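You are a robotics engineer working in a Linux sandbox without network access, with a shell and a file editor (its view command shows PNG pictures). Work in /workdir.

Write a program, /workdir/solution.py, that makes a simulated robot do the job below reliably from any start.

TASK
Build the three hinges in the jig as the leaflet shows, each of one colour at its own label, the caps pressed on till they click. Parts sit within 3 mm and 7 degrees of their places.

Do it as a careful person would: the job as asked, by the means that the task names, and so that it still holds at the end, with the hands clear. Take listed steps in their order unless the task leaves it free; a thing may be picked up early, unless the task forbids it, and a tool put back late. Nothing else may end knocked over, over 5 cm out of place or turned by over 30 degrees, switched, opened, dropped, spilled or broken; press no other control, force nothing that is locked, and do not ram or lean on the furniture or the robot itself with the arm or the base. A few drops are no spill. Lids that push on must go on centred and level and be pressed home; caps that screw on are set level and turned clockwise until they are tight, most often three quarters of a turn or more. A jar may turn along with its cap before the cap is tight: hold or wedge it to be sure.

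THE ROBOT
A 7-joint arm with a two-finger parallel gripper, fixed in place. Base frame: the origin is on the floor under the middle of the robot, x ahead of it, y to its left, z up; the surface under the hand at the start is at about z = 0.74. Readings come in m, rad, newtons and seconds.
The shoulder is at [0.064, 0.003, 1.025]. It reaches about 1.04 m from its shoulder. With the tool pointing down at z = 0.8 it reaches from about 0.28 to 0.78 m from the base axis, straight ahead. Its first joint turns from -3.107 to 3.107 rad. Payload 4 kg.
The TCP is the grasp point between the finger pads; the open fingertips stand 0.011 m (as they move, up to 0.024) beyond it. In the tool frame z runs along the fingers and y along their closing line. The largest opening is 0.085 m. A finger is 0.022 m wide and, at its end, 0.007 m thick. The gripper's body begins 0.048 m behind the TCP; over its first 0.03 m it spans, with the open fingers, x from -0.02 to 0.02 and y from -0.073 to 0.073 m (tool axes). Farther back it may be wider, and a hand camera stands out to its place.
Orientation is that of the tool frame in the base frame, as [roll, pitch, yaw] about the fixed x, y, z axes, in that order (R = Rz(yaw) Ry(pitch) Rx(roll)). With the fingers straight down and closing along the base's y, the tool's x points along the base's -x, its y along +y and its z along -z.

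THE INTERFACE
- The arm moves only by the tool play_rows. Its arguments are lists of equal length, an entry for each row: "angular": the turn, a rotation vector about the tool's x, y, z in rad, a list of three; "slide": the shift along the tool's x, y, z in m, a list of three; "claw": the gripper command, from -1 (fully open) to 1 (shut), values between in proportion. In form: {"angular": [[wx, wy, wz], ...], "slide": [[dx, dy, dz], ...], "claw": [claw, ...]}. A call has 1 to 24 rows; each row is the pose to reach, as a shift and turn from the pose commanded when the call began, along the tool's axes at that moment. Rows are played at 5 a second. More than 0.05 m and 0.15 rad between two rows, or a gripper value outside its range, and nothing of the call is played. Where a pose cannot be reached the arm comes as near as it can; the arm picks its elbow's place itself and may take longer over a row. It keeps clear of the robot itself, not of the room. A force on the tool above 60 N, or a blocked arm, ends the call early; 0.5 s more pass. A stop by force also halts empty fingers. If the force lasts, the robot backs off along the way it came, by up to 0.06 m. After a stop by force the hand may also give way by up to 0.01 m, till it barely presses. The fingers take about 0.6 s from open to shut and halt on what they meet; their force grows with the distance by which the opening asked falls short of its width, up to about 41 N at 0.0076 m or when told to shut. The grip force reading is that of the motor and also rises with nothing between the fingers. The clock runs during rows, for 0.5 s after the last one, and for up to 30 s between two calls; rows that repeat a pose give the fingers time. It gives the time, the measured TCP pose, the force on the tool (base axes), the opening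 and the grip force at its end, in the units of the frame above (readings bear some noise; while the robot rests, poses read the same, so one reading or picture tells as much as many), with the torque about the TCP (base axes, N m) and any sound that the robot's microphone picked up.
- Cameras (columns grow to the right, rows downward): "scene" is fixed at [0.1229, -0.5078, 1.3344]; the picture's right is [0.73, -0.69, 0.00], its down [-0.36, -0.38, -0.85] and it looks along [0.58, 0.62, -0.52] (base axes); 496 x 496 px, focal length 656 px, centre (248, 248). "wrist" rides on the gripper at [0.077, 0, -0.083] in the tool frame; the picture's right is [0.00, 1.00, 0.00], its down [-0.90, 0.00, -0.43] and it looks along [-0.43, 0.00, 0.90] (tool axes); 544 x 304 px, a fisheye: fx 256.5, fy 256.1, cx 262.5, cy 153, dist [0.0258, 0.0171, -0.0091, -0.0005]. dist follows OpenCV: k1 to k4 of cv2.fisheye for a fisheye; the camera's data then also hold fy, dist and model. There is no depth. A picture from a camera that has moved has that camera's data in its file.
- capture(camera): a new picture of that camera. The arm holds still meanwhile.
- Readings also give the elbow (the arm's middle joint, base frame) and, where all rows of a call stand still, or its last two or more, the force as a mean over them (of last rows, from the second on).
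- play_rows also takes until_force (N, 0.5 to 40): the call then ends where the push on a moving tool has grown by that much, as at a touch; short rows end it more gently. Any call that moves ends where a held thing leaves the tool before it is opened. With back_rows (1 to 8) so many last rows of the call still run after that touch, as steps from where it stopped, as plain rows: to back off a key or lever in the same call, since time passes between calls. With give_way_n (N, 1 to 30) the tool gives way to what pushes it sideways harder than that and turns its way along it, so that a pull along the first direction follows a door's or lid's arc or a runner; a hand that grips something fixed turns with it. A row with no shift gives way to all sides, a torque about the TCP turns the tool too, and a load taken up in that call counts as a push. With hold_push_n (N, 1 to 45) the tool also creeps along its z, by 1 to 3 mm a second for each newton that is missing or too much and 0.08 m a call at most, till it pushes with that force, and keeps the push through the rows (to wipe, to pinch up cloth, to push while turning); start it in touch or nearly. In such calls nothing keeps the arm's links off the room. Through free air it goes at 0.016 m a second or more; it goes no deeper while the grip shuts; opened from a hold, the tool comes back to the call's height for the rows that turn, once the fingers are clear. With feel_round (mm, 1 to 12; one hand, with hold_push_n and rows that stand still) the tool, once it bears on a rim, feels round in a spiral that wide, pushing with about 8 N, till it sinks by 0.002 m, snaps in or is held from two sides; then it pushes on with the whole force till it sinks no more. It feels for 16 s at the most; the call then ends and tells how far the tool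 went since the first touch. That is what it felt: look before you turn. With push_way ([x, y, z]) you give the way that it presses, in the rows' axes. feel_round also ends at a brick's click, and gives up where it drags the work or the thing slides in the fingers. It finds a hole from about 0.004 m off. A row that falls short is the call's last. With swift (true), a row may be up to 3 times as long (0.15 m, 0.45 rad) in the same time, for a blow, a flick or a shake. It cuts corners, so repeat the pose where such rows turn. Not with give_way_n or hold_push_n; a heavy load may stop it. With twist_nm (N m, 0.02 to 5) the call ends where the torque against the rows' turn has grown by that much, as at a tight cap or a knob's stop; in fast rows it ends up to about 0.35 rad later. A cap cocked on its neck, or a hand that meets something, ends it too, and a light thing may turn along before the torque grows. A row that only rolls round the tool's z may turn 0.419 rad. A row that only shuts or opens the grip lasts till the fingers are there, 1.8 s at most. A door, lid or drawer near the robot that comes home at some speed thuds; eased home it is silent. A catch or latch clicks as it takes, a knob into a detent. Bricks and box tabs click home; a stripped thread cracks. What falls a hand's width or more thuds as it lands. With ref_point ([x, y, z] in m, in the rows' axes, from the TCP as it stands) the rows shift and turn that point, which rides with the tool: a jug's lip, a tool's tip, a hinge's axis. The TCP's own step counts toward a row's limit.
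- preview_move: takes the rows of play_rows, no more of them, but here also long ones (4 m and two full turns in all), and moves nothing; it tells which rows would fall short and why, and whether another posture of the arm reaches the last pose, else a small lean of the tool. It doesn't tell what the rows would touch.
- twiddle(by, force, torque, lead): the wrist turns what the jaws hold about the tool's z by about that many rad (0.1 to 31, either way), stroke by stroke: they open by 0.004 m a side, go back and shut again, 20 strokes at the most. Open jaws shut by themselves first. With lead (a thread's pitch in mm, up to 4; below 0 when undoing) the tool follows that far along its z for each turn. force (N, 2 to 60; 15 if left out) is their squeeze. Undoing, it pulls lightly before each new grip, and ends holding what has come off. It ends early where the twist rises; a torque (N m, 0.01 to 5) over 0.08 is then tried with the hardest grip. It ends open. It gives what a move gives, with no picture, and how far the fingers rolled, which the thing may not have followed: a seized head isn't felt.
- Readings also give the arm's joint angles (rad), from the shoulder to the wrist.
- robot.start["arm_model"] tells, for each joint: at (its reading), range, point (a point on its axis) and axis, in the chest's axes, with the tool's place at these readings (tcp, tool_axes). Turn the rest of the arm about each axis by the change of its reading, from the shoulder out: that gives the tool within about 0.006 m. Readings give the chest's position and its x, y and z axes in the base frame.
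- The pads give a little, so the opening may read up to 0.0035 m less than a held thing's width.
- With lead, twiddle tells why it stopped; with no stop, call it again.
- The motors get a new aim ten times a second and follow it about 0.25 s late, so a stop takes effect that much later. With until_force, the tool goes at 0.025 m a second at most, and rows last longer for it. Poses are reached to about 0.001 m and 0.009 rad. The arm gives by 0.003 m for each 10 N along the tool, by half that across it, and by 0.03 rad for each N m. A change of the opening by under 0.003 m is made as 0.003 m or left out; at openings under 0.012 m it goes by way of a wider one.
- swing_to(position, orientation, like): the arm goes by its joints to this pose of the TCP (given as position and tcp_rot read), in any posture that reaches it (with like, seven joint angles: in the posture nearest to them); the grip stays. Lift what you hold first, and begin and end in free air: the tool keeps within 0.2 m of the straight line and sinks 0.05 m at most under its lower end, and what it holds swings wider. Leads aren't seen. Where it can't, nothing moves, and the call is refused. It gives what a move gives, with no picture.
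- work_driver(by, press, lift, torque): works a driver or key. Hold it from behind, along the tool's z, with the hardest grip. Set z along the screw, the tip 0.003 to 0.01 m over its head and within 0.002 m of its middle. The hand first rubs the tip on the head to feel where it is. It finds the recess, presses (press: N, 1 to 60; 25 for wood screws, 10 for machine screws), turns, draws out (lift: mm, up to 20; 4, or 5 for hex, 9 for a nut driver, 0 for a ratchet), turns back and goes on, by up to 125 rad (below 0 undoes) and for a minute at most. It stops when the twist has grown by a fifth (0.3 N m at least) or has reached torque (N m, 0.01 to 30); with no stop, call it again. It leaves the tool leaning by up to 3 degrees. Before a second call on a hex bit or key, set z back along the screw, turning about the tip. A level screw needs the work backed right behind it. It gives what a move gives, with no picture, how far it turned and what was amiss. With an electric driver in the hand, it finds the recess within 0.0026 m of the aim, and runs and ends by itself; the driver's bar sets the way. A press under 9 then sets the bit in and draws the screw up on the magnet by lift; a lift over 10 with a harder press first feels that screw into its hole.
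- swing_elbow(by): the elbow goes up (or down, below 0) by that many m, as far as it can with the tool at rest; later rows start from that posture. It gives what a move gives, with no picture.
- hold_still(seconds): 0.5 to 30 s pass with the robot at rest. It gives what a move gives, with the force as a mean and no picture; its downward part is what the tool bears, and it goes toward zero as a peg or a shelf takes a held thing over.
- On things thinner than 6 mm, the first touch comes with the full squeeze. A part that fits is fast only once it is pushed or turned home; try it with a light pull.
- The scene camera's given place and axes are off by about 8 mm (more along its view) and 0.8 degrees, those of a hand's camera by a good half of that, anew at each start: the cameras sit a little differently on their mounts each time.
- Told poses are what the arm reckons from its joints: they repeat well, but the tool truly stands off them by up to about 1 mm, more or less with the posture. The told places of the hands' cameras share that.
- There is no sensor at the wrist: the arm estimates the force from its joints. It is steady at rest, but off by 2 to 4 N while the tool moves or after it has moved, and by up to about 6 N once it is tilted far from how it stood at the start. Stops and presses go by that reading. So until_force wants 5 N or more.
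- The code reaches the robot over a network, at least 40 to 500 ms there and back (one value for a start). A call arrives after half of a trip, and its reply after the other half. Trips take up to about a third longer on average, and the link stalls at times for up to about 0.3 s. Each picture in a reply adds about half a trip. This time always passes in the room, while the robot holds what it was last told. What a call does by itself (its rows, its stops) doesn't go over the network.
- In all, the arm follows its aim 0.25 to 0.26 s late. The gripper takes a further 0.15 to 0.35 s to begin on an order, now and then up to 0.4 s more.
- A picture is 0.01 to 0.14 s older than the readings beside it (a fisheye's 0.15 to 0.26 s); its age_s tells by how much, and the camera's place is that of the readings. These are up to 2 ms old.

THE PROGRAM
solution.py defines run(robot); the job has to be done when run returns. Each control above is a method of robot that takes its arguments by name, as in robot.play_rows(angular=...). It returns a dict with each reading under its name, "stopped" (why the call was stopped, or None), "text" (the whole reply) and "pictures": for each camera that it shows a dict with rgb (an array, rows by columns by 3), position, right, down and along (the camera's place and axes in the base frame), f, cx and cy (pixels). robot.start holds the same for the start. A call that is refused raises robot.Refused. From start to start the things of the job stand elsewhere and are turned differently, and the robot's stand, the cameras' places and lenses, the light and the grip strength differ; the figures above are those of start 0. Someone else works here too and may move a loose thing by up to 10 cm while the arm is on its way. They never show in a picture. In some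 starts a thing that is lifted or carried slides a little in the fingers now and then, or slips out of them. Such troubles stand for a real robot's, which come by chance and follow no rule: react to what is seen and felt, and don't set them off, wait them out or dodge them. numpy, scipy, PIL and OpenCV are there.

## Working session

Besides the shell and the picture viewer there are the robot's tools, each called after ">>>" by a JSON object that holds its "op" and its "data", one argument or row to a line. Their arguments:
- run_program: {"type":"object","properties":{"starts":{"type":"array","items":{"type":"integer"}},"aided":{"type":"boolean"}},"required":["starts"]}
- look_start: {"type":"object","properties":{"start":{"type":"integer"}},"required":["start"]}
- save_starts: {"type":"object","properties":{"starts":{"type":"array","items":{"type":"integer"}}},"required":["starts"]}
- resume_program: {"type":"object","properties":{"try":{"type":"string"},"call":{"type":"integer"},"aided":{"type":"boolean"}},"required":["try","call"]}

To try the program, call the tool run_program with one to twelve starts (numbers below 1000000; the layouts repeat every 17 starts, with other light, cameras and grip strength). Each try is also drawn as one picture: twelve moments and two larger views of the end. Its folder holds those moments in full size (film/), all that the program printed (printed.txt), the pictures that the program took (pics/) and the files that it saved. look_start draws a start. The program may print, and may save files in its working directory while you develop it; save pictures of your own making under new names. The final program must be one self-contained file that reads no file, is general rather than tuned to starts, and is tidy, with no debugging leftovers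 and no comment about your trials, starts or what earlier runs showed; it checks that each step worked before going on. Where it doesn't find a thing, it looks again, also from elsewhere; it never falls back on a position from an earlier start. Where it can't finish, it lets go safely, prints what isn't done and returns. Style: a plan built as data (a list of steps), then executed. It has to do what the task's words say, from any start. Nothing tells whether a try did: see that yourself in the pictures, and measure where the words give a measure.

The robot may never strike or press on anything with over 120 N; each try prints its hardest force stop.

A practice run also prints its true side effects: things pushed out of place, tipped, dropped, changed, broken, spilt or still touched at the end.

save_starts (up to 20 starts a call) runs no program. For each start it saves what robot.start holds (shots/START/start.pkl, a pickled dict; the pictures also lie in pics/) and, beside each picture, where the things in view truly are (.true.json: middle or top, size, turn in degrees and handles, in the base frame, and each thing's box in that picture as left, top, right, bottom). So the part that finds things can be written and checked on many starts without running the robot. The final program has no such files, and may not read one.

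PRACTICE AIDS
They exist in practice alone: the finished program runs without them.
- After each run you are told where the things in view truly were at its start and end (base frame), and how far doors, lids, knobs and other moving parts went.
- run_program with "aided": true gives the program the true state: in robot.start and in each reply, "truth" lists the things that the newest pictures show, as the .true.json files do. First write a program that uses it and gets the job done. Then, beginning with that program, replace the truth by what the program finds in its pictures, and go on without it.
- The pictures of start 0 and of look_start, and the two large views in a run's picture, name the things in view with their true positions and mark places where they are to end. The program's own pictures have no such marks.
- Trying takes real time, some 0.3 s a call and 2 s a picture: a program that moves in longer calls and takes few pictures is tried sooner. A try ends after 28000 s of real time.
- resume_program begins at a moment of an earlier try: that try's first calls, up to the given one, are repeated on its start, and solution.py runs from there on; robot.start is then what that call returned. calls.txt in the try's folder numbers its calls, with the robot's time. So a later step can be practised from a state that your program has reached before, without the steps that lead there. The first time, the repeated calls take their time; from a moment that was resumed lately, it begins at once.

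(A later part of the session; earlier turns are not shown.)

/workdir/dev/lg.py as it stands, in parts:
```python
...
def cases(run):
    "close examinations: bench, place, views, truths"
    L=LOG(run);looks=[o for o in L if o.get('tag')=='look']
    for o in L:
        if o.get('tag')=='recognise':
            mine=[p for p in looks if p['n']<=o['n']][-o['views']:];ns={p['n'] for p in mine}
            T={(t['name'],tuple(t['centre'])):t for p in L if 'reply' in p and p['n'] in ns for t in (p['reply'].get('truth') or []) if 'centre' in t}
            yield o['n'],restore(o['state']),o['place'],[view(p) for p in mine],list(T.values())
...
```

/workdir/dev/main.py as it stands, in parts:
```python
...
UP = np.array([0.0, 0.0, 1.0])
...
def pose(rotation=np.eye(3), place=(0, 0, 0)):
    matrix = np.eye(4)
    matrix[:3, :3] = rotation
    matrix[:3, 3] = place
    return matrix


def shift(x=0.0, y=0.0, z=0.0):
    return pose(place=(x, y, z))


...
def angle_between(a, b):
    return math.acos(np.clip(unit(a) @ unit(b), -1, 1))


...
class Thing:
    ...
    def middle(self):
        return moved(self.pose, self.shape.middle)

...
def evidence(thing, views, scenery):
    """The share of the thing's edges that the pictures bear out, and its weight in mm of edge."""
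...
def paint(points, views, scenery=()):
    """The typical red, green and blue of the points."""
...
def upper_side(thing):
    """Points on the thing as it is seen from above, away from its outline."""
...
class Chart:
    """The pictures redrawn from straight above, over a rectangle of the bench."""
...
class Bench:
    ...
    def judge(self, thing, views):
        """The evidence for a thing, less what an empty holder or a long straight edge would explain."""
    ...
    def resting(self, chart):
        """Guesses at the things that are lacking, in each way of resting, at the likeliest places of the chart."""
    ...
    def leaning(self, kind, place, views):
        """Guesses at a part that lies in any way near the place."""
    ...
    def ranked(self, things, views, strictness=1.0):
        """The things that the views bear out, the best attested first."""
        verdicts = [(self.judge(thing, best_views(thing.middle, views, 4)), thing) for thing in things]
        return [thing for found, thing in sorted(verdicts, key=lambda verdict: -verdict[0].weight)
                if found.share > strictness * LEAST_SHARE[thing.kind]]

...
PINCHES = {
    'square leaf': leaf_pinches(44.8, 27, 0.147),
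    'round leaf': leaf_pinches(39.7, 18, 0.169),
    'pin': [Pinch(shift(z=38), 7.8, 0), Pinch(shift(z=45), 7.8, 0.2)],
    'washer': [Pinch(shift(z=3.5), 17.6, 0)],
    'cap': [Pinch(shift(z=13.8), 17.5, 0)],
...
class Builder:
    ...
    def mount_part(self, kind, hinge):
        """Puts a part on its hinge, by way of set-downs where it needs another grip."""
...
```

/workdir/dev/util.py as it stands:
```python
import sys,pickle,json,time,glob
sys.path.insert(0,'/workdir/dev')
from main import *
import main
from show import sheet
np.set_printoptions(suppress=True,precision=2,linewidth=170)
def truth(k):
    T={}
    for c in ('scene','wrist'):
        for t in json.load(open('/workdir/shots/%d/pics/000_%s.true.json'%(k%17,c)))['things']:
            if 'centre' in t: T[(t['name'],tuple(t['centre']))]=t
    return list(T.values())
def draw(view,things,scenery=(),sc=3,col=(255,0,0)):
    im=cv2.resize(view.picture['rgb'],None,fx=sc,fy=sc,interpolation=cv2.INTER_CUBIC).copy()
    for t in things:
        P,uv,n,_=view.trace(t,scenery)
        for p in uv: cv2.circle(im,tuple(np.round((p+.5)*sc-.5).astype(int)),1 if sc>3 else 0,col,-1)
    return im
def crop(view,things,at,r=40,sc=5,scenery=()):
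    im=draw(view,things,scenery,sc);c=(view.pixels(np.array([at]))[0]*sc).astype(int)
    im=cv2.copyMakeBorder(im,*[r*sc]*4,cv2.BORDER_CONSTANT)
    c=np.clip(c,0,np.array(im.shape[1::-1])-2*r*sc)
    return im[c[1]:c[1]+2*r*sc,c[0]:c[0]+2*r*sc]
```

>>> {"op": "run_program", "data": {
  "starts": [54,27,28,29,32,25],
  "aided": true
}}

```text
start 54: the program ran to its end; ended at 3528 s after 2404 calls; force stops 0; side effects: none; picture: runs/017_start54/film.png
truly, at the start (base frame, m): hinge jig middle [0.69, -0.02, 0.761], turned -90.0 degrees; square hinge leaf middle [0.691, 0.305, 0.768], turned 137.0 degrees; hinge pin middle [0.59, 0.14, 0.776], turned -90.0 degrees; bearing washer middle [0.59, 0.008, 0.761], turned -90.0 degrees; round hinge leaf middle [0.769, -0.267, 0.768], turned -112.0 degrees; square hinge leaf middle [0.577, 0.217, 0.768], turned -98.0 degrees; hinge pin middle [0.59, 0.098, 0.776], turned -90.0 degrees; bearing washer middle [0.59, -0.04, 0.761], turned -90.0 degrees; round hinge leaf middle [0.655, -0.309, 0.768], turned 70.0 degrees; square hinge leaf middle [0.708, 0.21, 0.768], turned -129.0 degrees; hinge pin middle [0.59, 0.056, 0.776], turned -90.0 degrees; bearing washer middle [0.59, -0.088, 0.761], turned -90.0 degrees; round hinge leaf middle [0.588, -0.303, 0.768], turned -1.0 degrees; hinge cap middle [0.59, -0.179, 0.762], turned -90.0 degrees; hinge cap middle [0.59, -0.222, 0.762], turned -90.0 degrees; hinge cap middle [0.59, -0.136, 0.762], turned -90.0 degrees
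truly, at the end (base frame, m): hinge jig middle [0.69, -0.02, 0.761], turned -90.0 degrees; square hinge leaf middle [0.696, 0.067, 0.778], turned -90.0 degrees; hinge pin middle [0.696, -0.015, 0.8], turned -105.0 degrees; bearing washer middle [0.697, -0.015, 0.798], turned -90.0 degrees; round hinge leaf middle [0.769, -0.267, 0.768], turned -112.0 degrees; square hinge leaf middle [0.696, -0.033, 0.778], turned -90.0 degrees; hinge pin middle [0.696, 0.085, 0.8], turned -135.0 degrees; bearing washer middle [0.696, 0.085, 0.798], turned -60.0 degrees; round hinge leaf middle [0.655, -0.309, 0.768], turned 70.0 degrees; square hinge leaf middle [0.696, -0.133, 0.778], turned -90.0 degrees; hinge pin middle [0.696, -0.114, 0.8], turned -105.0 degrees; bearing washer middle [0.59, -0.087, 0.761], turned -76.0 degrees; round hinge leaf middle [0.588, -0.303, 0.768], turned -1.0 degrees; hinge cap middle [0.59, -0.179, 0.762], turned -90.0 degrees; hinge cap middle [0.59, -0.222, 0.762], turned -90.0 degrees; hinge cap middle [0.59, -0.136, 0.762], turned -90.0 degrees
put the washer on hinge 2: the washer slipped out of the hand
put the washer on hinge 3: the hand finds no way to take the washer
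put the washer on hinge 3: the hand finds no way to take the washer
put the washer on hinge 3: the hand finds no way to take the washer
put the washer on hinge 3: no washer is to be found
put the washer on hinge 3: the hand finds no way to take the washer
put the washer on hinge 3: the hand finds no way to take the washer
put the washer on hinge 3: the hand finds no way to take the washer
put the washer on hinge 3: the hand finds no way to take the washer
put the washer on hinge 3: the hand finds no way to take the washer
put the washer on hinge 3: the hand finds no way to take the washer
Not done: put the washer on hinge 3; put the round leaf on hinge 1; put the round leaf on hinge 2; put the round leaf on hinge 3; put the cap on hinge 1; put the cap on hinge 2; put the cap on hinge 3; take the hand away

start 27: the program ran to its end; ended at 2767 s after 1814 calls; force stops 0; side effects: none; picture: runs/017_start27/film.png
truly, at the start (base frame, m): hinge jig middle [0.634, -0.05, 0.761], turned -79.0 degrees; square hinge leaf middle [0.618, 0.208, 0.768], turned -118.0 degrees; hinge pin middle [0.54, 0.14, 0.776], turned -90.0 degrees; bearing washer middle [0.54, 0.008, 0.761], turned -90.0 degrees; round hinge leaf middle [0.725, -0.348, 0.768], turned 108.0 degrees; square hinge leaf middle [0.488, 0.221, 0.768], turned -92.0 degrees; hinge pin middle [0.54, 0.098, 0.776], turned -90.0 degrees; bearing washer middle [0.54, -0.04, 0.761], turned -90.0 degrees; round hinge leaf middle [0.63, -0.312, 0.768], turned -149.0 degrees; square hinge leaf middle [0.72, 0.219, 0.768], turned -103.0 degrees; hinge pin middle [0.54, 0.056, 0.776], turned -90.0 degrees; bearing washer middle [0.54, -0.088, 0.761], turned -90.0 degrees; round hinge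 leaf middle [0.532, -0.375, 0.768], turned 85.0 degrees; hinge cap middle [0.54, -0.179, 0.762], turned -90.0 degrees; hinge cap middle [0.54, -0.222, 0.762], turned -90.0 degrees; hinge cap middle [0.54, -0.136, 0.762], turned -90.0 degrees
truly, at the end (base frame, m): hinge jig middle [0.634, -0.05, 0.761], turned -79.0 degrees; square hinge leaf middle [0.623, 0.037, 0.778], turned -80.0 degrees; hinge pin middle [0.658, -0.142, 0.8], turned -57.0 degrees; bearing washer middle [0.54, 0.008, 0.761], turned -89.0 degrees; round hinge leaf middle [0.725, -0.348, 0.768], turned 108.0 degrees; square hinge leaf middle [0.643, -0.062, 0.778], turned -79.0 degrees; hinge pin middle [0.639, -0.044, 0.8], turned -109.0 degrees; bearing washer middle [0.54, -0.041, 0.761], turned -90.0 degrees; round hinge leaf middle [0.63, -0.312, 0.768], turned -149.0 degrees; square hinge leaf middle [0.662, -0.16, 0.778], turned -79.0 degrees; hinge pin middle [0.62, 0.054, 0.8], turned -139.0 degrees; bearing washer middle [0.62, 0.054, 0.798], turned -31.0 degrees; round hinge leaf middle [0.532, -0.375, 0.768], turned 85.0 degrees; hinge cap middle [0.54, -0.179, 0.762], turned -90.0 degrees; hinge cap middle [0.54, -0.222, 0.762], turned -90.0 degrees; hinge cap middle [0.54, -0.136, 0.762], turned -90.0 degrees
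put the pin on hinge 1: the pin slipped out of the hand
put the pin on hinge 3: the pin slipped out of the hand
put the washer on hinge 1: the washer slipped out of the hand
put the washer on hinge 2: the washer slipped out of the hand
put the washer on hinge 2: the hand finds no way to take the washer
put the washer on hinge 2: the hand finds no way to take the washer
put the washer on hinge 2: the hand finds no way to take the washer
put the washer on hinge 2: the hand finds no way to take the washer
put the washer on hinge 2: the hand finds no way to take the washer
put the washer on hinge 2: the hand finds no way to take the washer
put the washer on hinge 2: the hand finds no way to take the washer
put the washer on hinge 2: the hand finds no way to take the washer
put the washer on hinge 2: the hand finds no way to take the washer
Not done: put the washer on hinge 2; put the washer on hinge 3; put the round leaf on hinge 1; put the round leaf on hinge 2; put the round leaf on hinge 3; put the cap on hinge 1; put the cap on hinge 2; put the cap on hinge 3; take the hand away

start 28: the program ran to its end; ended at 6532 s after 4009 calls; force stops 0; side effects: none; picture: runs/017_start28/film.png
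truly, at the start (base frame, m): hinge jig middle [0.69, -0.02, 0.761], turned -90.0 degrees; square hinge leaf middle [0.664, 0.207, 0.768], turned 85.0 degrees; hinge pin middle [0.59, 0.14, 0.776], turned -90.0 degrees; bearing washer middle [0.59, 0.008, 0.761], turned -90.0 degrees; round hinge leaf middle [0.786, -0.273, 0.768], turned 10.0 degrees; square hinge leaf middle [0.565, 0.185, 0.768], turned 18.0 degrees; hinge pin middle [0.59, 0.098, 0.776], turned -90.0 degrees; bearing washer middle [0.59, -0.04, 0.761], turned -90.0 degrees; round hinge leaf middle [0.679, -0.277, 0.768], turned 156.0 degrees; square hinge leaf middle [0.804, 0.281, 0.768], turned 27.0 degrees; hinge pin middle [0.59, 0.056, 0.776], turned -90.0 degrees; bearing washer middle [0.59, -0.088, 0.761], turned -90.0 degrees; round hinge leaf middle [0.58, -0.28, 0.768], turned 88.0 degrees; hinge cap middle [0.59, -0.179, 0.762], turned -90.0 degrees; hinge cap middle [0.59, -0.222, 0.762], turned -90.0 degrees; hinge cap middle [0.59, -0.136, 0.762], turned -90.0 degrees
truly, at the end (base frame, m): hinge jig middle [0.69, -0.02, 0.761], turned -90.0 degrees; square hinge leaf middle [0.696, 0.067, 0.778], turned -91.0 degrees; hinge pin middle [0.696, 0.085, 0.8], turned -105.0 degrees; bearing washer middle [0.589, 0.008, 0.761], turned -90.0 degrees; round hinge leaf middle [0.786, -0.274, 0.768], turned 10.0 degrees; square hinge leaf middle [0.696, -0.034, 0.778], turned -90.0 degrees; hinge pin middle [0.696, -0.016, 0.8], turned -94.0 degrees; bearing washer middle [0.696, 0.085, 0.798], turned -87.0 degrees; round hinge leaf middle [0.679, -0.277, 0.768], turned 156.0 degrees; square hinge leaf middle [0.696, -0.133, 0.778], turned -90.0 degrees; hinge pin middle [0.696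, -0.115, 0.8], turned -104.0 degrees; bearing washer middle [0.696, -0.016, 0.798], turned -40.0 degrees; round hinge leaf middle [0.58, -0.28, 0.768], turned 88.0 degrees; hinge cap middle [0.59, -0.179, 0.762], turned -90.0 degrees; hinge cap middle [0.59, -0.222, 0.762], turned -90.0 degrees; hinge cap middle [0.59, -0.136, 0.762], turned -90.0 degrees
put the pin on hinge 1: the pin slipped out of the hand
put the pin on hinge 2: the pin slipped out of the hand
put the washer on hinge 1: the washer slipped out of the hand
put the washer on hinge 1: the washer slipped out of the hand
put the washer on hinge 3: no washer is to be found
put the washer on hinge 3: no washer is to be found
put the washer on hinge 3: the hand finds no way to take the washer
put the washer on hinge 3: the hand finds no way to take the washer
put the washer on hinge 3: no washer is to be found
put the washer on hinge 3: no washer is to be found
put the washer on hinge 3: the hand finds no way to take the washer
put the washer on hinge 3: no washer is to be found
put the washer on hinge 3: no washer is to be found
put the washer on hinge 3: no washer is to be found
Not done: put the washer on hinge 3; put the round leaf on hinge 1; put the round leaf on hinge 2; put the round leaf on hinge 3; put the cap on hinge 1; put the cap on hinge 2; put the cap on hinge 3; take the hand away

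start 29: the program ran to its end; ended at 1571 s after 920 calls; force stops 0; side effects: none; picture: runs/017_start29/film.png
truly, at the start (base frame, m): hinge jig middle [0.767, -0.017, 0.761], turned 110.0 degrees; square hinge leaf middle [0.712, 0.267, 0.768], turned -84.0 degrees; hinge pin middle [0.64, 0.19, 0.776], turned -90.0 degrees; bearing washer middle [0.64, 0.058, 0.761], turned -90.0 degrees; round hinge leaf middle [0.799, -0.237, 0.768], turned -168.0 degrees; square hinge leaf middle [0.623, 0.235, 0.768], turned -12.0 degrees; hinge pin middle [0.64, 0.148, 0.776], turned -90.0 degrees; bearing washer middle [0.64, 0.01, 0.761], turned -90.0 degrees; round hinge leaf middle [0.718, -0.305, 0.768], turned -65.0 degrees; square hinge leaf middle [0.829, 0.269, 0.768], turned 15.0 degrees; hinge pin middle [0.64, 0.106, 0.776], turned -90.0 degrees; bearing washer middle [0.64, -0.038, 0.761], turned -90.0 degrees; round hinge leaf middle [0.572, -0.315, 0.768], turned -79.0 degrees; hinge cap middle [0.64, -0.129, 0.762], turned -90.0 degrees; hinge cap middle [0.64, -0.172, 0.762], turned -90.0 degrees; hinge cap middle [0.64, -0.086, 0.762], turned -90.0 degrees
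truly, at the end (base frame, m): hinge jig middle [0.767, -0.017, 0.761], turned 110.0 degrees; square hinge leaf middle [0.79, -0.101, 0.778], turned 110.0 degrees; hinge pin middle [0.763, -0.024, 0.8], turned 163.0 degrees; bearing washer middle [0.64, 0.058, 0.761], turned -90.0 degrees; round hinge leaf middle [0.799, -0.237, 0.768], turned -168.0 degrees; square hinge leaf middle [0.757, -0.007, 0.778], turned 110.0 degrees; hinge pin middle [0.797, -0.118, 0.8], turned -113.0 degrees; bearing washer middle [0.64, 0.01, 0.761], turned -90.0 degrees; round hinge leaf middle [0.718, -0.305, 0.768], turned -65.0 degrees; square hinge leaf middle [0.723, 0.087, 0.778], turned 110.0 degrees; hinge pin middle [0.687, 0.106, 0.754], turned 18.0 degrees; bearing washer middle [0.64, -0.038, 0.761], turned -90.0 degrees; round hinge leaf middle [0.572, -0.315, 0.768], turned -79.0 degrees; hinge cap middle [0.64, -0.129, 0.762], turned -90.0 degrees; hinge cap middle [0.64, -0.172, 0.762], turned -90.0 degrees; hinge cap middle [0.64, -0.086, 0.762], turned -90.0 degrees
put the pin on hinge 1: the pin slipped out of the hand
put the pin on hinge 1: the pin slipped out of the hand
put the pin on hinge 2: the hand finds no way to take the pin
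put the pin on hinge 2: the fingers did not get hold of the pin
put the pin on hinge 2: the fingers did not get hold of the pin
put the pin on hinge 2: the fingers did not get hold of the pin
put the pin on hinge 2: the fingers did not get hold of the pin
put the pin on hinge 2: the fingers did not get hold of the pin
put the pin on hinge 3: the fingers did not get hold of the pin
put the pin on hinge 3: the fingers did not get hold of the pin
put the pin on hinge 3: the fingers did not get hold of the pin
put the pin on hinge 3: the fingers did not get hold of the pin
put the pin on hinge 3: the fingers did not get hold of the pin
put the pin on hinge 3: the fingers did not get hold of the pin
put the pin on hinge 3: the fingers did not get hold of the pin
put the pin on hinge 3: the fingers did not get hold of the pin
put the pin on hinge 3: the fingers did not get hold of the pin
put the pin on hinge 3: the fingers did not get hold of the pin
Not done: put the pin on hinge 3; put the washer on hinge 1; put the washer on hinge 2; put the washer on hinge 3; put the round leaf on hinge 1; put the round leaf on hinge 2; put the round leaf on hinge 3; put the cap on hinge 1; put the cap on hinge 2; put the cap on hinge 3; take the hand away

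start 32: the program ran to its end; ended at 6849 s after 4699 calls; force stops 0; side effects: none; picture: runs/017_start32/film.png
truly, at the start (base frame, m): hinge jig middle [0.64, 0.08, 0.761], turned -90.0 degrees; square hinge leaf middle [0.605, 0.372, 0.768], turned -31.0 degrees; hinge pin middle [0.54, 0.24, 0.776], turned -90.0 degrees; bearing washer middle [0.54, 0.108, 0.761], turned -90.0 degrees; round hinge leaf middle [0.687, -0.232, 0.768], turned -171.0 degrees; square hinge leaf middle [0.438, 0.291, 0.746], turned 89.0 degrees; hinge pin middle [0.54, 0.198, 0.776], turned -90.0 degrees; bearing washer middle [0.54, 0.06, 0.761], turned -90.0 degrees; round hinge leaf middle [0.583, -0.162, 0.768], turned 115.0 degrees; square hinge leaf middle [0.724, 0.307, 0.768], turned -118.0 degrees; hinge pin middle [0.54, 0.156, 0.776], turned -90.0 degrees; bearing washer middle [0.54, 0.012, 0.761], turned -90.0 degrees; round hinge leaf middle [0.479, -0.247, 0.768], turned 152.0 degrees; hinge cap middle [0.54, -0.079, 0.762], turned -90.0 degrees; hinge cap middle [0.54, -0.122, 0.762], turned -90.0 degrees; hinge cap middle [0.54, -0.036, 0.762], turned -90.0 degrees
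truly, at the end (base frame, m): hinge jig middle [0.64, 0.08, 0.761], turned -90.0 degrees; square hinge leaf middle [0.646, 0.167, 0.778], turned -90.0 degrees; hinge pin middle [0.646, -0.015, 0.8], turned -106.0 degrees; bearing washer middle [0.54, 0.109, 0.761], turned -97.0 degrees; round hinge leaf middle [0.687, -0.232, 0.768], turned -171.0 degrees; square hinge leaf middle [0.646, 0.067, 0.778], turned -90.0 degrees; hinge pin middle [0.646, 0.085, 0.8], turned -120.0 degrees; bearing washer middle [0.646, 0.085, 0.798], turned 15.0 degrees; round hinge leaf middle [0.583, -0.162, 0.768], turned 115.0 degrees; square hinge leaf middle [0.646, -0.033, 0.778], turned -90.0 degrees; hinge pin middle [0.646, 0.185, 0.8], turned -135.0 degrees; bearing washer middle [0.646, 0.185, 0.798], turned -123.0 degrees; round hinge leaf middle [0.479, -0.247, 0.768], turned 152.0 degrees; hinge cap middle [0.54, -0.079, 0.762], turned -90.0 degrees; hinge cap middle [0.54, -0.122, 0.762], turned -90.0 degrees; hinge cap middle [0.54, -0.036, 0.762], turned -90.0 degrees
put the pin on hinge 1: the pin slipped out of the hand
put the washer on hinge 1: the washer slipped out of the hand
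put the washer on hinge 2: the washer slipped out of the hand
put the washer on hinge 2: the fingers did not get hold of the washer
put the washer on hinge 2: the fingers did not get hold of the washer
put the washer on hinge 3: no washer is to be found
put the washer on hinge 3: the hand finds no way to take the washer
put the washer on hinge 3: the hand finds no way to take the washer
put the washer on hinge 3: the hand finds no way to take the washer
put the washer on hinge 3: the hand finds no way to take the washer
put the washer on hinge 3: no washer is to be found
put the washer on hinge 3: the hand finds no way to take the washer
put the washer on hinge 3: the hand finds no way to take the washer
put the washer on hinge 3: no washer is to be found
put the washer on hinge 3: the hand finds no way to take the washer
Not done: put the washer on hinge 3; put the round leaf on hinge 1; put the round leaf on hinge 2; put the round leaf on hinge 3; put the cap on hinge 1; put the cap on hinge 2; put the cap on hinge 3; take the hand away

start 25: the program ran to its end; ended at 4225 s after 2895 calls; force stops 0; side effects: none; picture: runs/017_start25/film.png
truly, at the start (base frame, m): hinge jig middle [0.66, 0.05, 0.761], turned -95.0 degrees; square hinge leaf middle [0.697, 0.398, 0.768], turned -86.0 degrees; hinge pin middle [0.59, 0.24, 0.776], turned -90.0 degrees; bearing washer middle [0.59, 0.108, 0.761], turned -90.0 degrees; round hinge leaf middle [0.72, -0.166, 0.768], turned 26.0 degrees; square hinge leaf middle [0.548, 0.28, 0.768], turned -147.0 degrees; hinge pin middle [0.59, 0.198, 0.776], turned -90.0 degrees; bearing washer middle [0.59, 0.06, 0.761], turned -90.0 degrees; round hinge leaf middle [0.621, -0.192, 0.768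], turned 93.0 degrees; square hinge leaf middle [0.797, 0.364, 0.768], turned -108.0 degrees; hinge pin middle [0.59, 0.156, 0.776], turned -90.0 degrees; bearing washer middle [0.59, 0.012, 0.761], turned -90.0 degrees; round hinge leaf middle [0.568, -0.182, 0.768], turned -126.0 degrees; hinge cap middle [0.59, -0.079, 0.762], turned -90.0 degrees; hinge cap middle [0.59, -0.122, 0.762], turned -90.0 degrees; hinge cap middle [0.59, -0.036, 0.762], turned -90.0 degrees
truly, at the end (base frame, m): hinge jig middle [0.66, 0.05, 0.761], turned -95.0 degrees; square hinge leaf middle [0.673, 0.136, 0.778], turned -95.0 degrees; bearing washer middle [0.658, -0.045, 0.798], turned -76.0 degrees; round hinge leaf middle [0.677, 0.17, 0.819], turned 85.0 degrees; square hinge leaf middle [0.665, 0.036, 0.778], turned -95.0 degrees; bearing washer middle [0.667, 0.054, 0.798], turned -81.0 degrees; round hinge leaf middle [0.668, 0.071, 0.819], turned 85.0 degrees; square hinge leaf middle [0.657, -0.063, 0.778], turned -94.0 degrees; bearing washer middle [0.675, 0.154, 0.798], turned -128.0 degrees; round hinge leaf middle [0.66, -0.029, 0.819], turned 85.0 degrees; hinge cap middle [0.633, 0.06, 0.781], turned 17.0 degrees; hinge cap middle [0.59, -0.122, 0.762], turned -90.0 degrees; hinge cap middle [0.59, -0.036, 0.762], turned -90.0 degrees; white tray middle [0.905, 0.63, 0.755], turned -90.0 degrees
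put the pin on hinge 1: the pin slipped out of the hand
put the pin on hinge 3: the pin slipped out of the hand
put the washer on hinge 1: the washer slipped out of the hand
put the washer on hinge 3: the washer slipped out of the hand
put the round leaf on hinge 3: the round leaf slipped out of the hand
put the cap on hinge 1: the cap slipped out of the hand
put the cap on hinge 1: no cap is to be found
put the cap on hinge 1: no cap is to be found
put the cap on hinge 1: no cap is to be found
put the cap on hinge 1: no cap is to be found
put the cap on hinge 1: no cap is to be found
put the cap on hinge 1: no cap is to be found
put the cap on hinge 1: no cap is to be found
put the cap on hinge 1: no cap is to be found
put the cap on hinge 1: no cap is to be found
Not done: put the cap on hinge 1; put the cap on hinge 2; put the cap on hinge 3; take the hand away
```

```bash
cd /workdir && ls runs | tail -8; for s in 54 27; do echo == $s; awk '/FORCED DROP washer/{f=1} f' runs/017_start$s/trace.txt | grep -v "^\[[0-9]*\]     \|in hand\|host shift\|TROUBLE in \(mount\|carry\|pick\)" | cut -c1-170 | head -34; done
```

```text
015_start64
015_start67
017_start25
017_start27
017_start28
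017_start29
017_start32
017_start54
== 54
[246] FORCED DROP washer [590. -89. 834.]
[246] TROUBLE in lower_into the washer slipped out of the hand
[248] ===== washer 1
[262] recognise [590. -90. 763.] 3s []
[300] search 0 known 14 hints [[672, 46, 776], [708, 56, 0], [704, -102, 0], [706, -46, 0], [672, -55, 776]]
[312] recognise [672.  46. 785.] 4s []
[330] recognise [708.  56. 785.] 3s []
[347] recognise [ 704. -102.  785.] 4s []
[364] recognise [ 722. -106.  763.] 4s []
[378] recognise [706. -46. 785.] 5s []
[391] recognise [723. -58. 763.] 4s []
[408] recognise [672. -55. 785.] 5s ['washer e0.78 off [71.8 43.  -4.5] tilt 0/88']
[408] plan c0.7 g0.7 w18 r590 p-0 h0 -> r696 p0 h0 pin
[412] locate [0.38 0.   0.  ] e0.76 off [ 0.  -0.3  1.6] tilt 0/0
[418] picked w 18.0 grip change [ 0.26 -0.   -0.53  0.    0.    0.  ]
[426] lowered: foot off [ 0.18 -0.25 -0.69] force [0.7 0.8 1.7] w 18.0
[430] seat True [ 0.28  0.24 -0.   -0.1  12.46  0.11] e0.50 off [-0.8 -0.1  1.6] tilt 0/1
[430] ===== washer 2
[432] ===== washer 2
[446] recognise [662. -44. 785.] 4s []
[486] search 0 known 14 hints [[670, -102, 776], [704, -102, 0], [704, 2, 0], [706, -46, 0], [672, 46, 776]]
[504] recognise [ 670. -102.  785.] 3s []
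[521] recognise [ 704. -102.  785.] 3s []
[540] recognise [ 722. -127.  763.] 4s []
[555] recognise [704.   2. 785.] 3s []
[567] recognise [722. -22. 763.] 5s []
[583] recognise [706. -46. 785.] 4s []
[600] recognise [719. -73. 785.] 5s []
[617] recognise [672.  46. 785.] 5s []
[684] search 1 known 14 hints []
[776] search 2 known 14 hints [[672, -30, 776], [672, -1, 776], [672, -131, 776]]
[788] recognise [672. -30. 785.] 4s ['washer e0.69 off [-35.6 -26.8 -38. ] tilt 0/87']
[790] ===== washer 2
[802] recognise [661. -42. 785.] 3s []
== 27
[441] FORCED DROP washer [541. -41. 849.]
[441] TROUBLE in lower_into the washer slipped out of the hand
[443] ===== washer 0
[458] recognise [541. -40. 763.] 3s []
[490] search 0 known 14 hints [[630, -133, 775], [657, -77, 0], [677, -175, 0], [637, 25, 0], [612, -35, 775]]
[506] recognise [ 630. -133.  785.] 4s []
[518] recognise [657. -77. 785.] 3s []
[533] recognise [676. -91. 763.] 4s []
[552] recognise [ 677. -175.  785.] 3s []
[569] recognise [637.  25. 785.] 3s []
[583] recognise [612. -35. 785.] 4s []
[583] plan c0.7 g0.7 w18 r547 p0 h-45 -> r623 p0 h11 pin
[589] locate [-0.15  0.16  0.  ] e0.66 off [-0.  -1.   1.2] tilt 0/0
[595] picked w 17.7 grip change [-0.4  -0.   -0.46  0.    0.    0.  ]
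[603] lowered: foot off [ 0.31 -0.19 -0.63] force [-0.4  1.3  1.4] w 17.7
[607] seat True [ 0.21 -0.12  0.    2.36  5.04  0.08] e0.46 off [ 1.  -0.7  1.2] tilt 0/0
[607] ===== washer 1
[640] search 0 known 14 hints [[630, -134, 775], [657, -75, 0], [677, -173, 0], [637, 25, 0], [612, -35, 775], [638, -163, 775]]
[652] recognise [ 630. -134.  785.] 4s []
[664] recognise [657. -75. 785.] 4s []
[676] recognise [677. -94. 763.] 3s []
[688] recognise [ 677. -173.  785.] 5s []
[701] recognise [ 678. -194.  785.] 5s []
[713] recognise [ 686. -173.  785.] 3s []
[726] recognise [ 678. -194.  785.] 3s []
[743] recognise [637.  25. 785.] 3s []
[757] recognise [612. -35. 785.] 4s ['washer e0.72 off [62.  -6.2 -1.1] tilt 0/77']
[757] plan c0.7 g0.7 w18 r540 p-0 h-0 -> r640 p0 h-4 pin
[761] locate [0.05 0.16 0.  ] e0.76 off [ 0.1 -1.1  1.2] tilt 0/0
[767] picked w 18.0 grip change [-0.32 -0.    0.2   0.    0.    0.  ]
[770] FORCED DROP washer [540.   7. 844.]
[770] TROUBLE in lower_into the washer slipped out of the hand
[772] ===== washer 1
[786] recognise [541.   6. 763.] 4s []
```

```bash
cd /workdir && for s in 28 32; do echo == $s; awk '/FORCED DROP washer/{f=1} f' runs/017_start$s/trace.txt | grep -v "^\[[0-9]*\]     \|in hand\|host shift\|TROUBLE in \(mount\|carry\|pick\)" | cut -c1-170 | head -40; done
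```

```text
== 28
[263] FORCED DROP washer [656.  37. 859.]
[263] TROUBLE in lower_into the washer slipped out of the hand
[265] ===== washer 0
[281] recognise [656.  38. 761.] 4s ['washer e0.85 off [-0.3 -1.2 -0.1] tilt 180/2']
[281] plan c0.7 g0.7 w18 r590 p-0 h0 -> r701 p0 h-0 pin
[285] locate [0.11 0.06 0.  ] e0.79 off [-0.3 -1.  -0.3] tilt 0/0
[291] picked w 18.0 grip change [-0.17  0.   -0.47  0.    0.    0.  ]
[294] FORCED DROP washer [590.   7. 845.]
[294] TROUBLE in lower_into the washer slipped out of the hand
[296] ===== washer 0
[312] recognise [592.   7. 761.] 3s []
[344] search 0 known 14 hints [[671, -101, 774], [707, -45, 0], [707, -5, 0], [705, -103, 0], [671, -2, 774], [672, -31, 774], [671, 44, 774]]
[362] recognise [ 671. -101.  783.] 4s []
[375] recognise [707. -45. 783.] 4s []
[387] recognise [722. -56. 761.] 4s []
[400] recognise [722. -78. 761.] 3s []
[413] recognise [ 722. -103.  761.] 4s []
[425] recognise [ 722. -130.  761.] 3s []
[438] recognise [707.  -5. 783.] 3s []
[451] recognise [722. -23. 761.] 4s []
[464] recognise [721. -45. 761.] 4s []
[464] plan c1.7 g1.7 w18 r642 p2 h-3 -> r693 p0 h-0 pin
[468] locate [-0.09  0.07 -0.  ] e0.92 off [-0.5 -1.  -0.1] tilt 180/2
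[474] picked w 18.0 grip change [-0.07  0.    0.21  0.    0.    0.  ]
[482] lowered: foot off [-0.02 -0.01 -1.03] force [-0.3 -0.2 -0.6] w 18.0
[486] seat True [ 0.02 -0.93 -0.    7.91 -3.23 -0.14] e0.66 off [-0.5 -0.7 -0.3] tilt 180/0
[486] ===== washer 1
[518] search 0 known 14 hints [[671, -102, 774], [707, -45, 0], [703, 99, 0], [703, -1, 0], [671, -1, 774], [672, -55, 774], [672, 44, 774]]
[536] recognise [ 671. -102.  783.] 4s []
[549] recognise [707. -45. 783.] 5s []
[561] recognise [723. -70. 761.] 6s []
[579] recognise [703.  99. 783.] 4s []
[598] recognise [722. 107. 761.] 4s []
[612] recognise [703.  -1. 783.] 4s []
[624] recognise [721. -28. 761.] 6s []
[636] recognise [722. -51. 761.] 4s []
[648] recognise [671.  -1. 783.] 3s []
[648] plan c0.7 g0.7 w18 r596 p0 h-45 -> r696 p0 h-0 pin
[652] locate [-0.18  0.15  0.  ] e0.68 off [-0.7 -1.1 -0.3] tilt 0/0
[658] picked w 17.7 grip change [ 0.33 -0.   -1.    0.    0.    0.  ]
== 32
[322] FORCED DROP washer [540. 108. 849.]
[322] TROUBLE in lower_into the washer slipped out of the hand
[324] ===== washer 0
[344] recognise [541. 107. 762.] 4s []
[383] search 0 known 14 hints [[622, 146, 774], [655, 103, 0], [655, 205, 0], [655, -1, 0], [621, 101, 774], [622, 70, 774]]
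[395] recognise [622. 146. 784.] 4s []
[408] recognise [655. 103. 784.] 4s []
[420] recognise [673.  81. 762.] 4s []
[438] recognise [655. 205. 784.] 3s []
[457] recognise [655.  -1. 784.] 6s []
[471] recognise [669. -24. 784.] 4s []
[485] recognise [675. -42. 762.] 3s []
[506] recognise [621. 101. 784.] 3s []
[520] recognise [622.  70. 784.] 3s []
[520] plan c0.7 g0.7 w18 r540 p-0 h45 -> r672 p0 h15 pin
[525] locate [0.01 0.23 0.  ] e0.73 off [-0.1 -0.   0.3] tilt 0/0
[531] picked w 17.8 grip change [-0.18  0.   -0.25  0.    0.    0.  ]
[539] lowered: foot off [ 0.54 -0.29 -0.79] force [0.4 0.8 0.3] w 17.8
[543] seat True [-0.11  0.12 -0.    2.55  1.56 -0.02] e0.54 off [-0.1 -0.4  0.3] tilt 0/0
[543] ===== washer 1
[581] search 0 known 14 hints [[621, 147, 774], [655, 103, 0], [657, 203, 0], [653, 1, 0], [622, 99, 774]]
[593] recognise [621. 147. 784.] 3s []
[605] recognise [655. 103. 784.] 4s []
[617] recognise [673.  88. 762.] 4s []
[636] recognise [657. 203. 784.] 3s []
[654] recognise [653.   1. 784.] 6s []
[670] recognise [674. -20. 762.] 5s []
[692] recognise [622.  99. 784.] 4s []
[692] plan c0.7 g0.7 w18 r543 p-0 h-0 -> r652 p0 h15 pin
[696] locate [0.01 0.15 0.  ] e0.66 off [-0.2 -0.   0.3] tilt 0/0
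[702] picked w 18.1 grip change [0.29 0.   0.17 0.   0.   0.  ]
[705] FORCED DROP washer [541.  60. 837.]
[705] TROUBLE in lower_into the washer slipped out of the hand
[707] ===== washer 1
[726] recognise [541.  62. 762.] 3s []
[740] recognise [544.  82. 762.] 5s ['washer e0.81 off [ 0.  -0.   0.5] tilt 180/1']
[778] search 0 known 14 hints [[621, 146, 774], [655, 103, 0], [655, -1, 0], [657, 203, 0], [622, 99, 774]]
[791] recognise [621. 146. 784.] 3s []
[803] recognise [655. 103. 784.] 3s []
[815] recognise [673.  88. 762.] 3s []
```

```bash
cd /workdir && cat > dev/z7.py <<'E'
from lg import *
def guesses(b,p,vs):
    G=b.resting(Chart(vs,shift(*p),45,45))
    for kind in filter(b.lacks,PINCHES): G+=b.leaning(kind,p,vs)
    return b.ranked(G,vs)
if __name__=='__main__':
  rows=[]
  for a in sys.argv[1:]:
    run,n0=a.split(':')
    for n,b,p,vs,T in cases(run):
        if n!=int(n0): continue
        G=guesses(b,p,vs)
        print(run,n,[(t['name'],t['centre'],t['tilt']) for t in T if norm(np.array(t['centre'][:2])*1e3-p[:2])<35 and 'jig' not in t['name']])
        for g in G[:3]:
            c=np.log(paint(upper_side(g),vs)/b.grey)
            print('  ',g.kind,g.middle.round(),round(math.degrees(angle_between(g.pose[:3,2],UP))),np.round(b.judge(g,vs),2),[round(float(evidence(g,[v],b.scenery).share),2) for v in vs],c.round(2))
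        rows.append(np.hstack([crop(v,G[:1],G[0].middle if G else p,40,4,b.scenery) for i,v in enumerate((vs*2)[:4])]))
  cv2.imwrite('/workdir/tmp/a.png',np.vstack(rows)[...,::-1])
E
dev/py dev/z7.py 017_start54:408 017_start27:757 017_start28:387 017_start25:$(grep -A3 "FORCED DROP cap" runs/017_start25/trace.txt >/dev/null; awk '/FORCED DROP cap/{f=1} f&&/recognise/{print substr($1,2,length($1)-2); exit}' runs/017_start25/trace.txt)
```

```text
017_start54 408 [('square hinge leaf', [0.696, -0.033, 0.778], 0)]
   washer [662. -44. 756.] 88 [ 0.78 22.01] [0.0, 0.7, 0.8, 0.0] [0.38 0.42 0.32]
   washer [662. -41. 758.] 92 [ 0.78 21.94] [0.0, 0.68, 0.8, 0.0] [0.35 0.39 0.29]
   washer [662. -40. 758.] 88 [ 0.79 20.55] [0.0, 0.69, 0.81, 0.0] [0.33 0.38 0.28]
017_start27 757 [('hinge pin', [0.639, -0.044, 0.8], 0)]
   washer [602. -47. 760.] 77 [ 0.72 30.74] [0.0, 0.72, 0.72, 0.0] [-0.36 -0.06 -0.18]
017_start28 387 [('square hinge leaf', [0.696, -0.034, 0.778], 0)]
   washer [722. -78. 764.] 90 [ 0.54 31.51] [0.26, 0.83, 0.82, 0.32] [-1.38 -1.15 -0.85]
   washer [722. -80. 763.] 91 [ 0.53 29.67] [0.24, 0.86, 0.79, 0.3] [-1.36 -1.14 -0.9 ]
   washer [721. -82. 744.] 80 [ 0.57 24.02] [0.47, 0.58, 0.55, 0.67] [-1.4  -1.04 -0.85]
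017_start25 724 [('bearing washer', [0.667, 0.054, 0.798], 0), ('round hinge leaf', [0.668, 0.071, 0.819], 2), ('hinge pin', [0.667, 0.055, 0.801], 1), ('hinge cap', [0.633, 0.06, 0.781], 94)]
```

View /workdir/tmp/a.png

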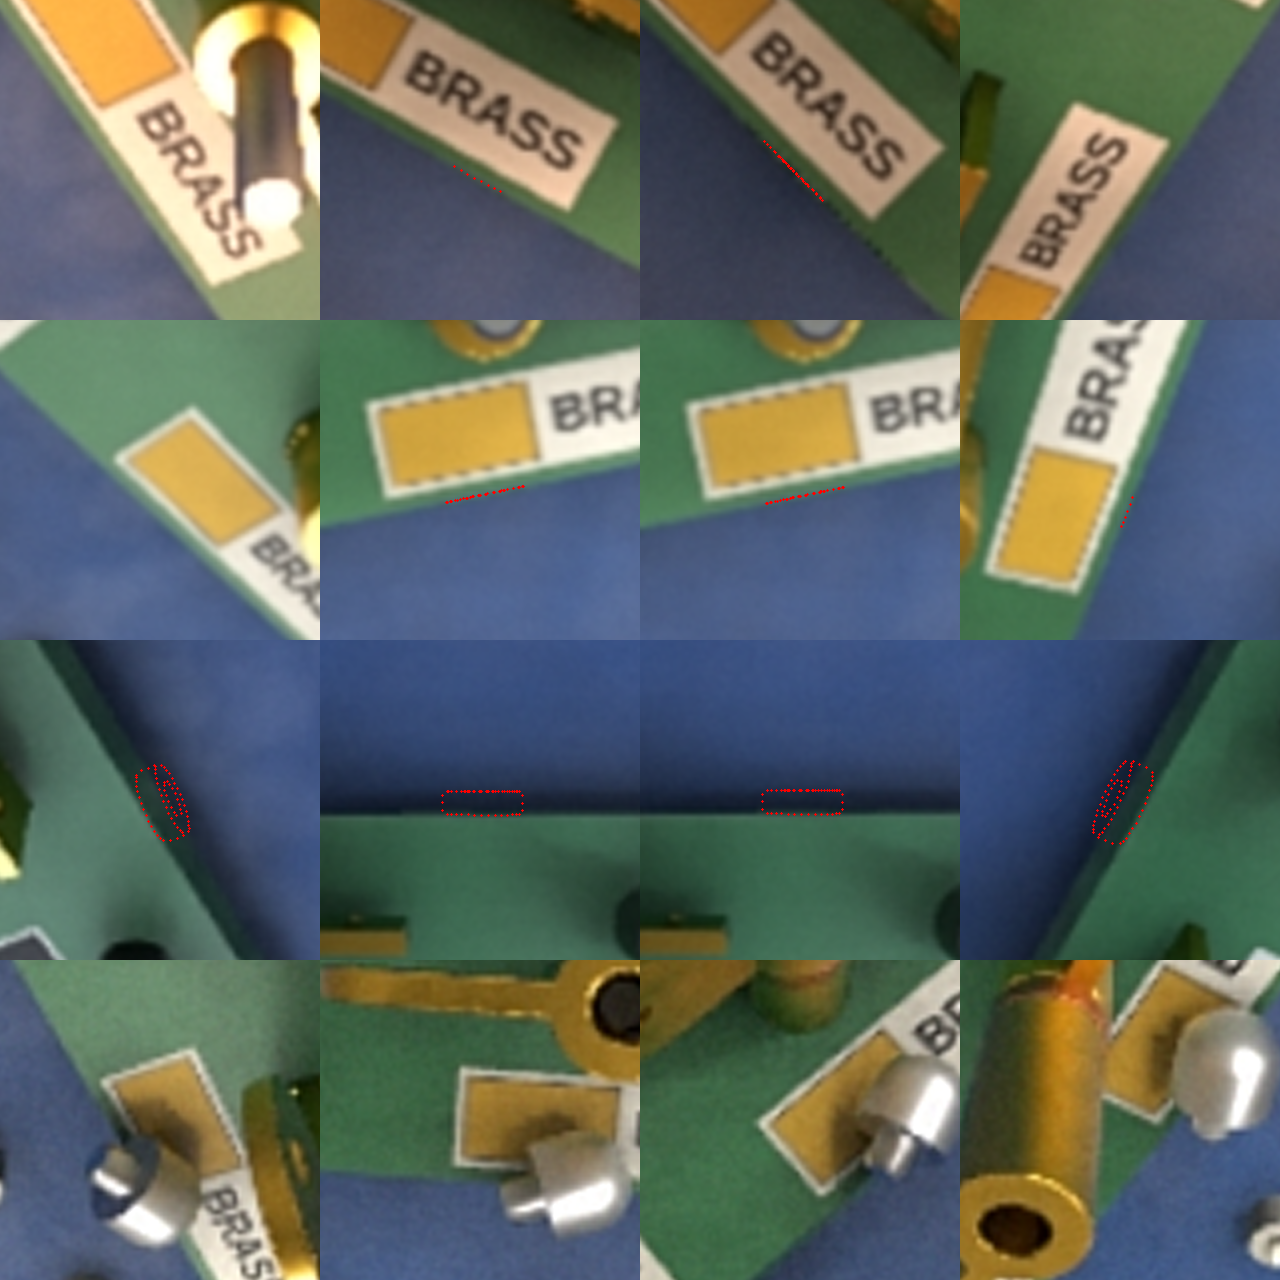

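```bash
cd /workdir && awk '/FORCED DROP pin/{f=1} f' runs/017_start29/trace.txt | grep -v "TROUBLE in \(mount\|carry\|pick\)" | cut -c1-170 | head -75; for s in 54 27 28 29 32 25; do echo $s slips $(grep -c "mount_part.*slipped" runs/017_start$s/trace.txt) forced $(grep -c FORCED runs/017_start$s/trace.txt); done
```

```text
[133] FORCED DROP pin [639. 105. 854.]
[133] TROUBLE in lower_into the pin slipped out of the hand
[135] ===== pin 0
[149] recognise [639. 108. 762.] 4s []
[180] search 0 known 14 hints [[734, 93, 776], [662, 86, 0], [882, -160, 0], [752, 24, 0], [850, 377, 754], [785, 6, 776], [799, -93, 776]]
[198] recognise [734.  93. 784.] 4s []
[215] recognise [755. 100. 784.] 4s ['pin e0.49 off [113.3 -15.1 -22.3] tilt 19/58']
[215] plan c0.8 g0.4 w8 r666 p8 h75 -> r803 p8 h-10 square leaf
[220] locate [ 0.32 -0.21  0.  ] e0.65 off [-0.5  0.4  0.8] tilt 0/0
[226] picked w 8.0 grip change [-0.31  0.   -0.32  0.    0.    0.  ]
[229] FORCED DROP pin [708.  54. 863.]
[229] TROUBLE in lower_into the pin slipped out of the hand
[231] ===== pin 0
[249] recognise [711.  58. 784.] 4s []
[263] recognise [676.  46. 762.] 4s ['pin e0.49 off [-0.4  1.2  0.9] tilt 90/92']
[263] plan c0.7 g0.4 w8 r654 p8 h15 -> r803 p8 h-10 square leaf
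[267] locate [0.57 0.14 0.  ] e0.67 off [-0.1  0.4  0.8] tilt 0/0
[273] picked w 8.0 grip change [-0.08 -0.    0.37  0.    0.    0.  ]
[276] in hand foot [ 0.34 -0.2   0.05] turn [-1.6  -3.81 -3.35] e0.27 off [0.7 0.1 1.3] tilt 0/0
[276] host shift [-0.32  0.34  0.  ] goal [ 794.56 -117.32  826.18]
[281] lowered: foot off [0.26 0.15 1.12] force [ 0.2 -0.6  4.5] w 8.0
[285] seat True [ 0.01  0.13  0.   -5.42 -1.87 -0.05] e0.36 off [-0.2  0.5  0.8] tilt 0/0
[285] ===== pin 1
[287] ===== pin 1
[305] recognise [759.  86. 784.] 4s []
[336] search 0 known 14 hints [[734, 91, 776], [662, 84, 0], [752, 24, 0], [882, -152, 0], [767, -1, 776]]
[353] recognise [734.  91. 784.] 5s []
[371] recognise [662.  84. 762.] 5s []
[392] recognise [752.  24. 784.] 4s []
[404] recognise [784.   7. 784.] 5s ['pin e0.44 off [109.  -38.7  22.2] tilt 90/90']
[404] plan c7.3 g1.2 w8 r687 p2 h22 -> r506 p-0 h60 None
[408] locate [-2.25  0.64 -0.  ] e0.38 off [-2.2  0.5  0.9] tilt 90/88
[415] ===== pin 1
[429] recognise [674.  45. 762.] 5s ['pin e0.54 off [-1.   1.   0.8] tilt 90/88']
[429] plan c3.4 g1.9 w8 r775 p49 h-70 -> r662 p-41 h90 pin holder
[436] locate [-0.55  0.91  0.  ] e0.51 off [110.4 -48.8  22. ] tilt 90/90
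[443] ===== pin 1
[462] recognise [784.   7. 784.] 4s ['pin e0.41 off [110.3 -49.7  22.2] tilt 90/90']
[462] plan c7.3 g1.2 w8 r686 p2 h18 -> r506 p-0 h60 None
[466] locate [0.43 0.27 0.  ] e0.36 off [-0.3  0.4  0.8] tilt 90/88
[473] ===== pin 1
[489] recognise [674.  56. 762.] 4s ['pin e0.45 off [-1.1  0.9  0.9] tilt 90/88']
[489] plan c3.4 g1.9 w8 r775 p49 h-70 -> r662 p-41 h90 pin holder
[496] locate [-0.4   0.64  0.  ] e0.53 off [108.1 -42.9  22. ] tilt 90/90
[503] ===== pin 1
[522] recognise [784.   7. 784.] 4s ['pin e0.42 off [108.1 -43.7  22.2] tilt 90/90']
[522] plan c7.3 g1.2 w8 r687 p2 h17 -> r506 p-0 h60 None
[526] locate [0.31 1.19 0.  ] e0.45 off [-0.6  1.6  0.9] tilt 90/88
[532] picked w 7.7 grip change [0.16 0.   0.22 0.   0.   0.  ]
[535] in hand foot [-0.87  1.05  6.33] turn [  0.05  58.95 -22.29] e0.57 off [-0.3 -0.8 -4.3] tilt 88/87
[535] host shift [0. 0. 0.] goal [493.97 119.87 770.08]
[540] lowered: foot off [-0.39 -0.16 -1.38] force [ 0.9 -1.   1.4] w 7.7
[559] recognise [487. 107. 752.] 6s ['pin e0.41 off [0.6 0.5 0.6] tilt 90/89']
[559] plan c3.4 g1.9 w8 r775 p49 h-70 -> r662 p-41 h90 pin holder
[565] locate [-0.12  0.9   0.  ] e0.53 off [-12.9 125.3 -23.6] tilt 0/90
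[572] ===== pin 1
[590] recognise [784.   7. 784.] 4s ['pin e0.41 off [-11.9 123.  -23.8] tilt 0/90']
[590] plan c3.2 g1.7 w8 r513 p-42 h60 -> r652 p49 h-90 pin holder
[596] locate [ 0.4   0.52 -0.  ] e0.32 off [1. 1. 1.] tilt 90/91
[602] picked w 8.0 grip change [-0.35  0.   -0.21  0.   -0.    0.  ]
[607] in hand foot [-0.13  0.08  0.01] turn [-0.13  0.93 -0.33] e0.40 off [-0.6  0.7  1. ] tilt 178/0
[607] host shift [-0.18  0.17  0.  ] goal [639.6  128.96 796.56]
[612] lowered: foot off [0.15 0.2  0.31] force [ 1.9 -1.4  2.9] w 8.0
[614] plan c0.5 g0.4 w8 r646 p8 h15 -> r761 p8 h5 square leaf
[620] locate [0.38 0.19 0.  ] e0.60 off [-0.4  0.5  0.8] tilt 180/0
[626] picked w 8.0 grip change [ 0.64  0.   -1.4   0.   -0.    0.  ]
[629] in hand foot [-0.59 -0.31 -0.05] turn [ 1.36 -5.28  4.01] e0.40 off [-0.4  0.9 -0.4] tilt 180/0
[629] host shift [ 0.36 -0.47  0.  ] goal [762.34 -23.74 828.2 ]
[634] lowered: foot off [-0.18  0.13 -0.3 ] force [ 0.4 -1.2  3.5] w 8.0
[638] seat True [ 0.03  0.04 -0.   -4.23  3.34  0.04] e0.39 off [-0.6  0.7  0.8] tilt 180/0
[638] ===== pin 2
[638] plan c3.2 g1.7 w8 r778 p41 h-70 -> r653 p-49 h90 pin holder
[644] locate [-0.45  1.36  0.  ] e0.51 off [ 21.6  30.3 -23.6] tilt 180/90
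[651] ===== pin 2
[668] recognise [785.   6. 784.] 4s ['pin e0.44 off [ 21.4  29.7 -23.8] tilt 180/90']
54 slips 1 forced 1
27 slips 4 forced 4
28 slips 4 forced 4
29 slips 2 forced 2
32 slips 3 forced 3
25 slips 6 forced 6
```

```bash
cd /workdir && dev/py dev/z7.py 017_start29:149 017_start29:215 017_start29:404 017_start29:371 017_start29:559
```

```text
017_start29 149 [('hinge pin', [0.646, 0.101, 0.787], 19)]
   pin [643. 103. 775.] 26 [ 0.38 16.43] [0.13, 0.56, 0.55, 0.09] [-0.35 -0.35 -0.19]
   pin [643. 103. 775.] 25 [0.3  8.32] [0.05, 0.44, 0.5, 0.09] [-0.37 -0.36 -0.21]
017_start29 215 [('square hinge leaf', [0.723, 0.087, 0.778], 0)]
   pin [759.  86. 765.] 58 [ 0.49 20.93] [0.28, 0.59, 0.4, 0.67] [-0.05  0.06 -0.08]
   pin [752.  98. 776.] 90 [ 0.35 18.97] [0.33, 0.48, 0.25, 0.48] [0.38 0.35 0.28]
   pin [734.  93. 776.] 90 [ 0.32 18.1 ] [0.34, 0.47, 0.37, 0.42] [-1.13 -0.75 -1.06]
017_start29 404 [('square hinge leaf', [0.757, -0.007, 0.778], 0)]
   pin [785.   6. 776.] 90 [ 0.48 34.51] [0.46, 0.6, 0.6, 0.47] [0.49 0.43 0.37]
   pin [773.   1. 776.] 90 [ 0.37 21.07] [0.29, 0.44, 0.46, 0.42] [0.28 0.19 0.1 ]
   pin [794. -12. 761.] 58 [ 0.36 10.57] [0.27, 0.38, 0.46, 0.33] [-0.03  0.12 -0.06]
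017_start29 371 [('bearing washer', [0.64, 0.058, 0.761], 0), ('hinge pin', [0.645, 0.101, 0.787], 19)]
   pin [648.  99. 796.] 20 [0.29 9.76] [0.41, 0.3, 0.18, 0.29] [-0.36 -0.29 -0.06]
017_start29 559 [('hinge pin', [0.487, 0.106, 0.744], 90)]
   pin [488. 106. 745.] 89 [ 0.41 24.14] [0.32, 0.57, 0.44, 0.33] [0.21 0.2  0.19]
   pin [486. 107. 745.] 89 [ 0.38 20.39] [0.35, 0.45, 0.34, 0.39] [0.19 0.18 0.18]
   pin [489. 105. 748.] 81 [ 0.36 18.55] [0.19, 0.43, 0.35, 0.49] [ 0.   -0.01 -0.02]
```

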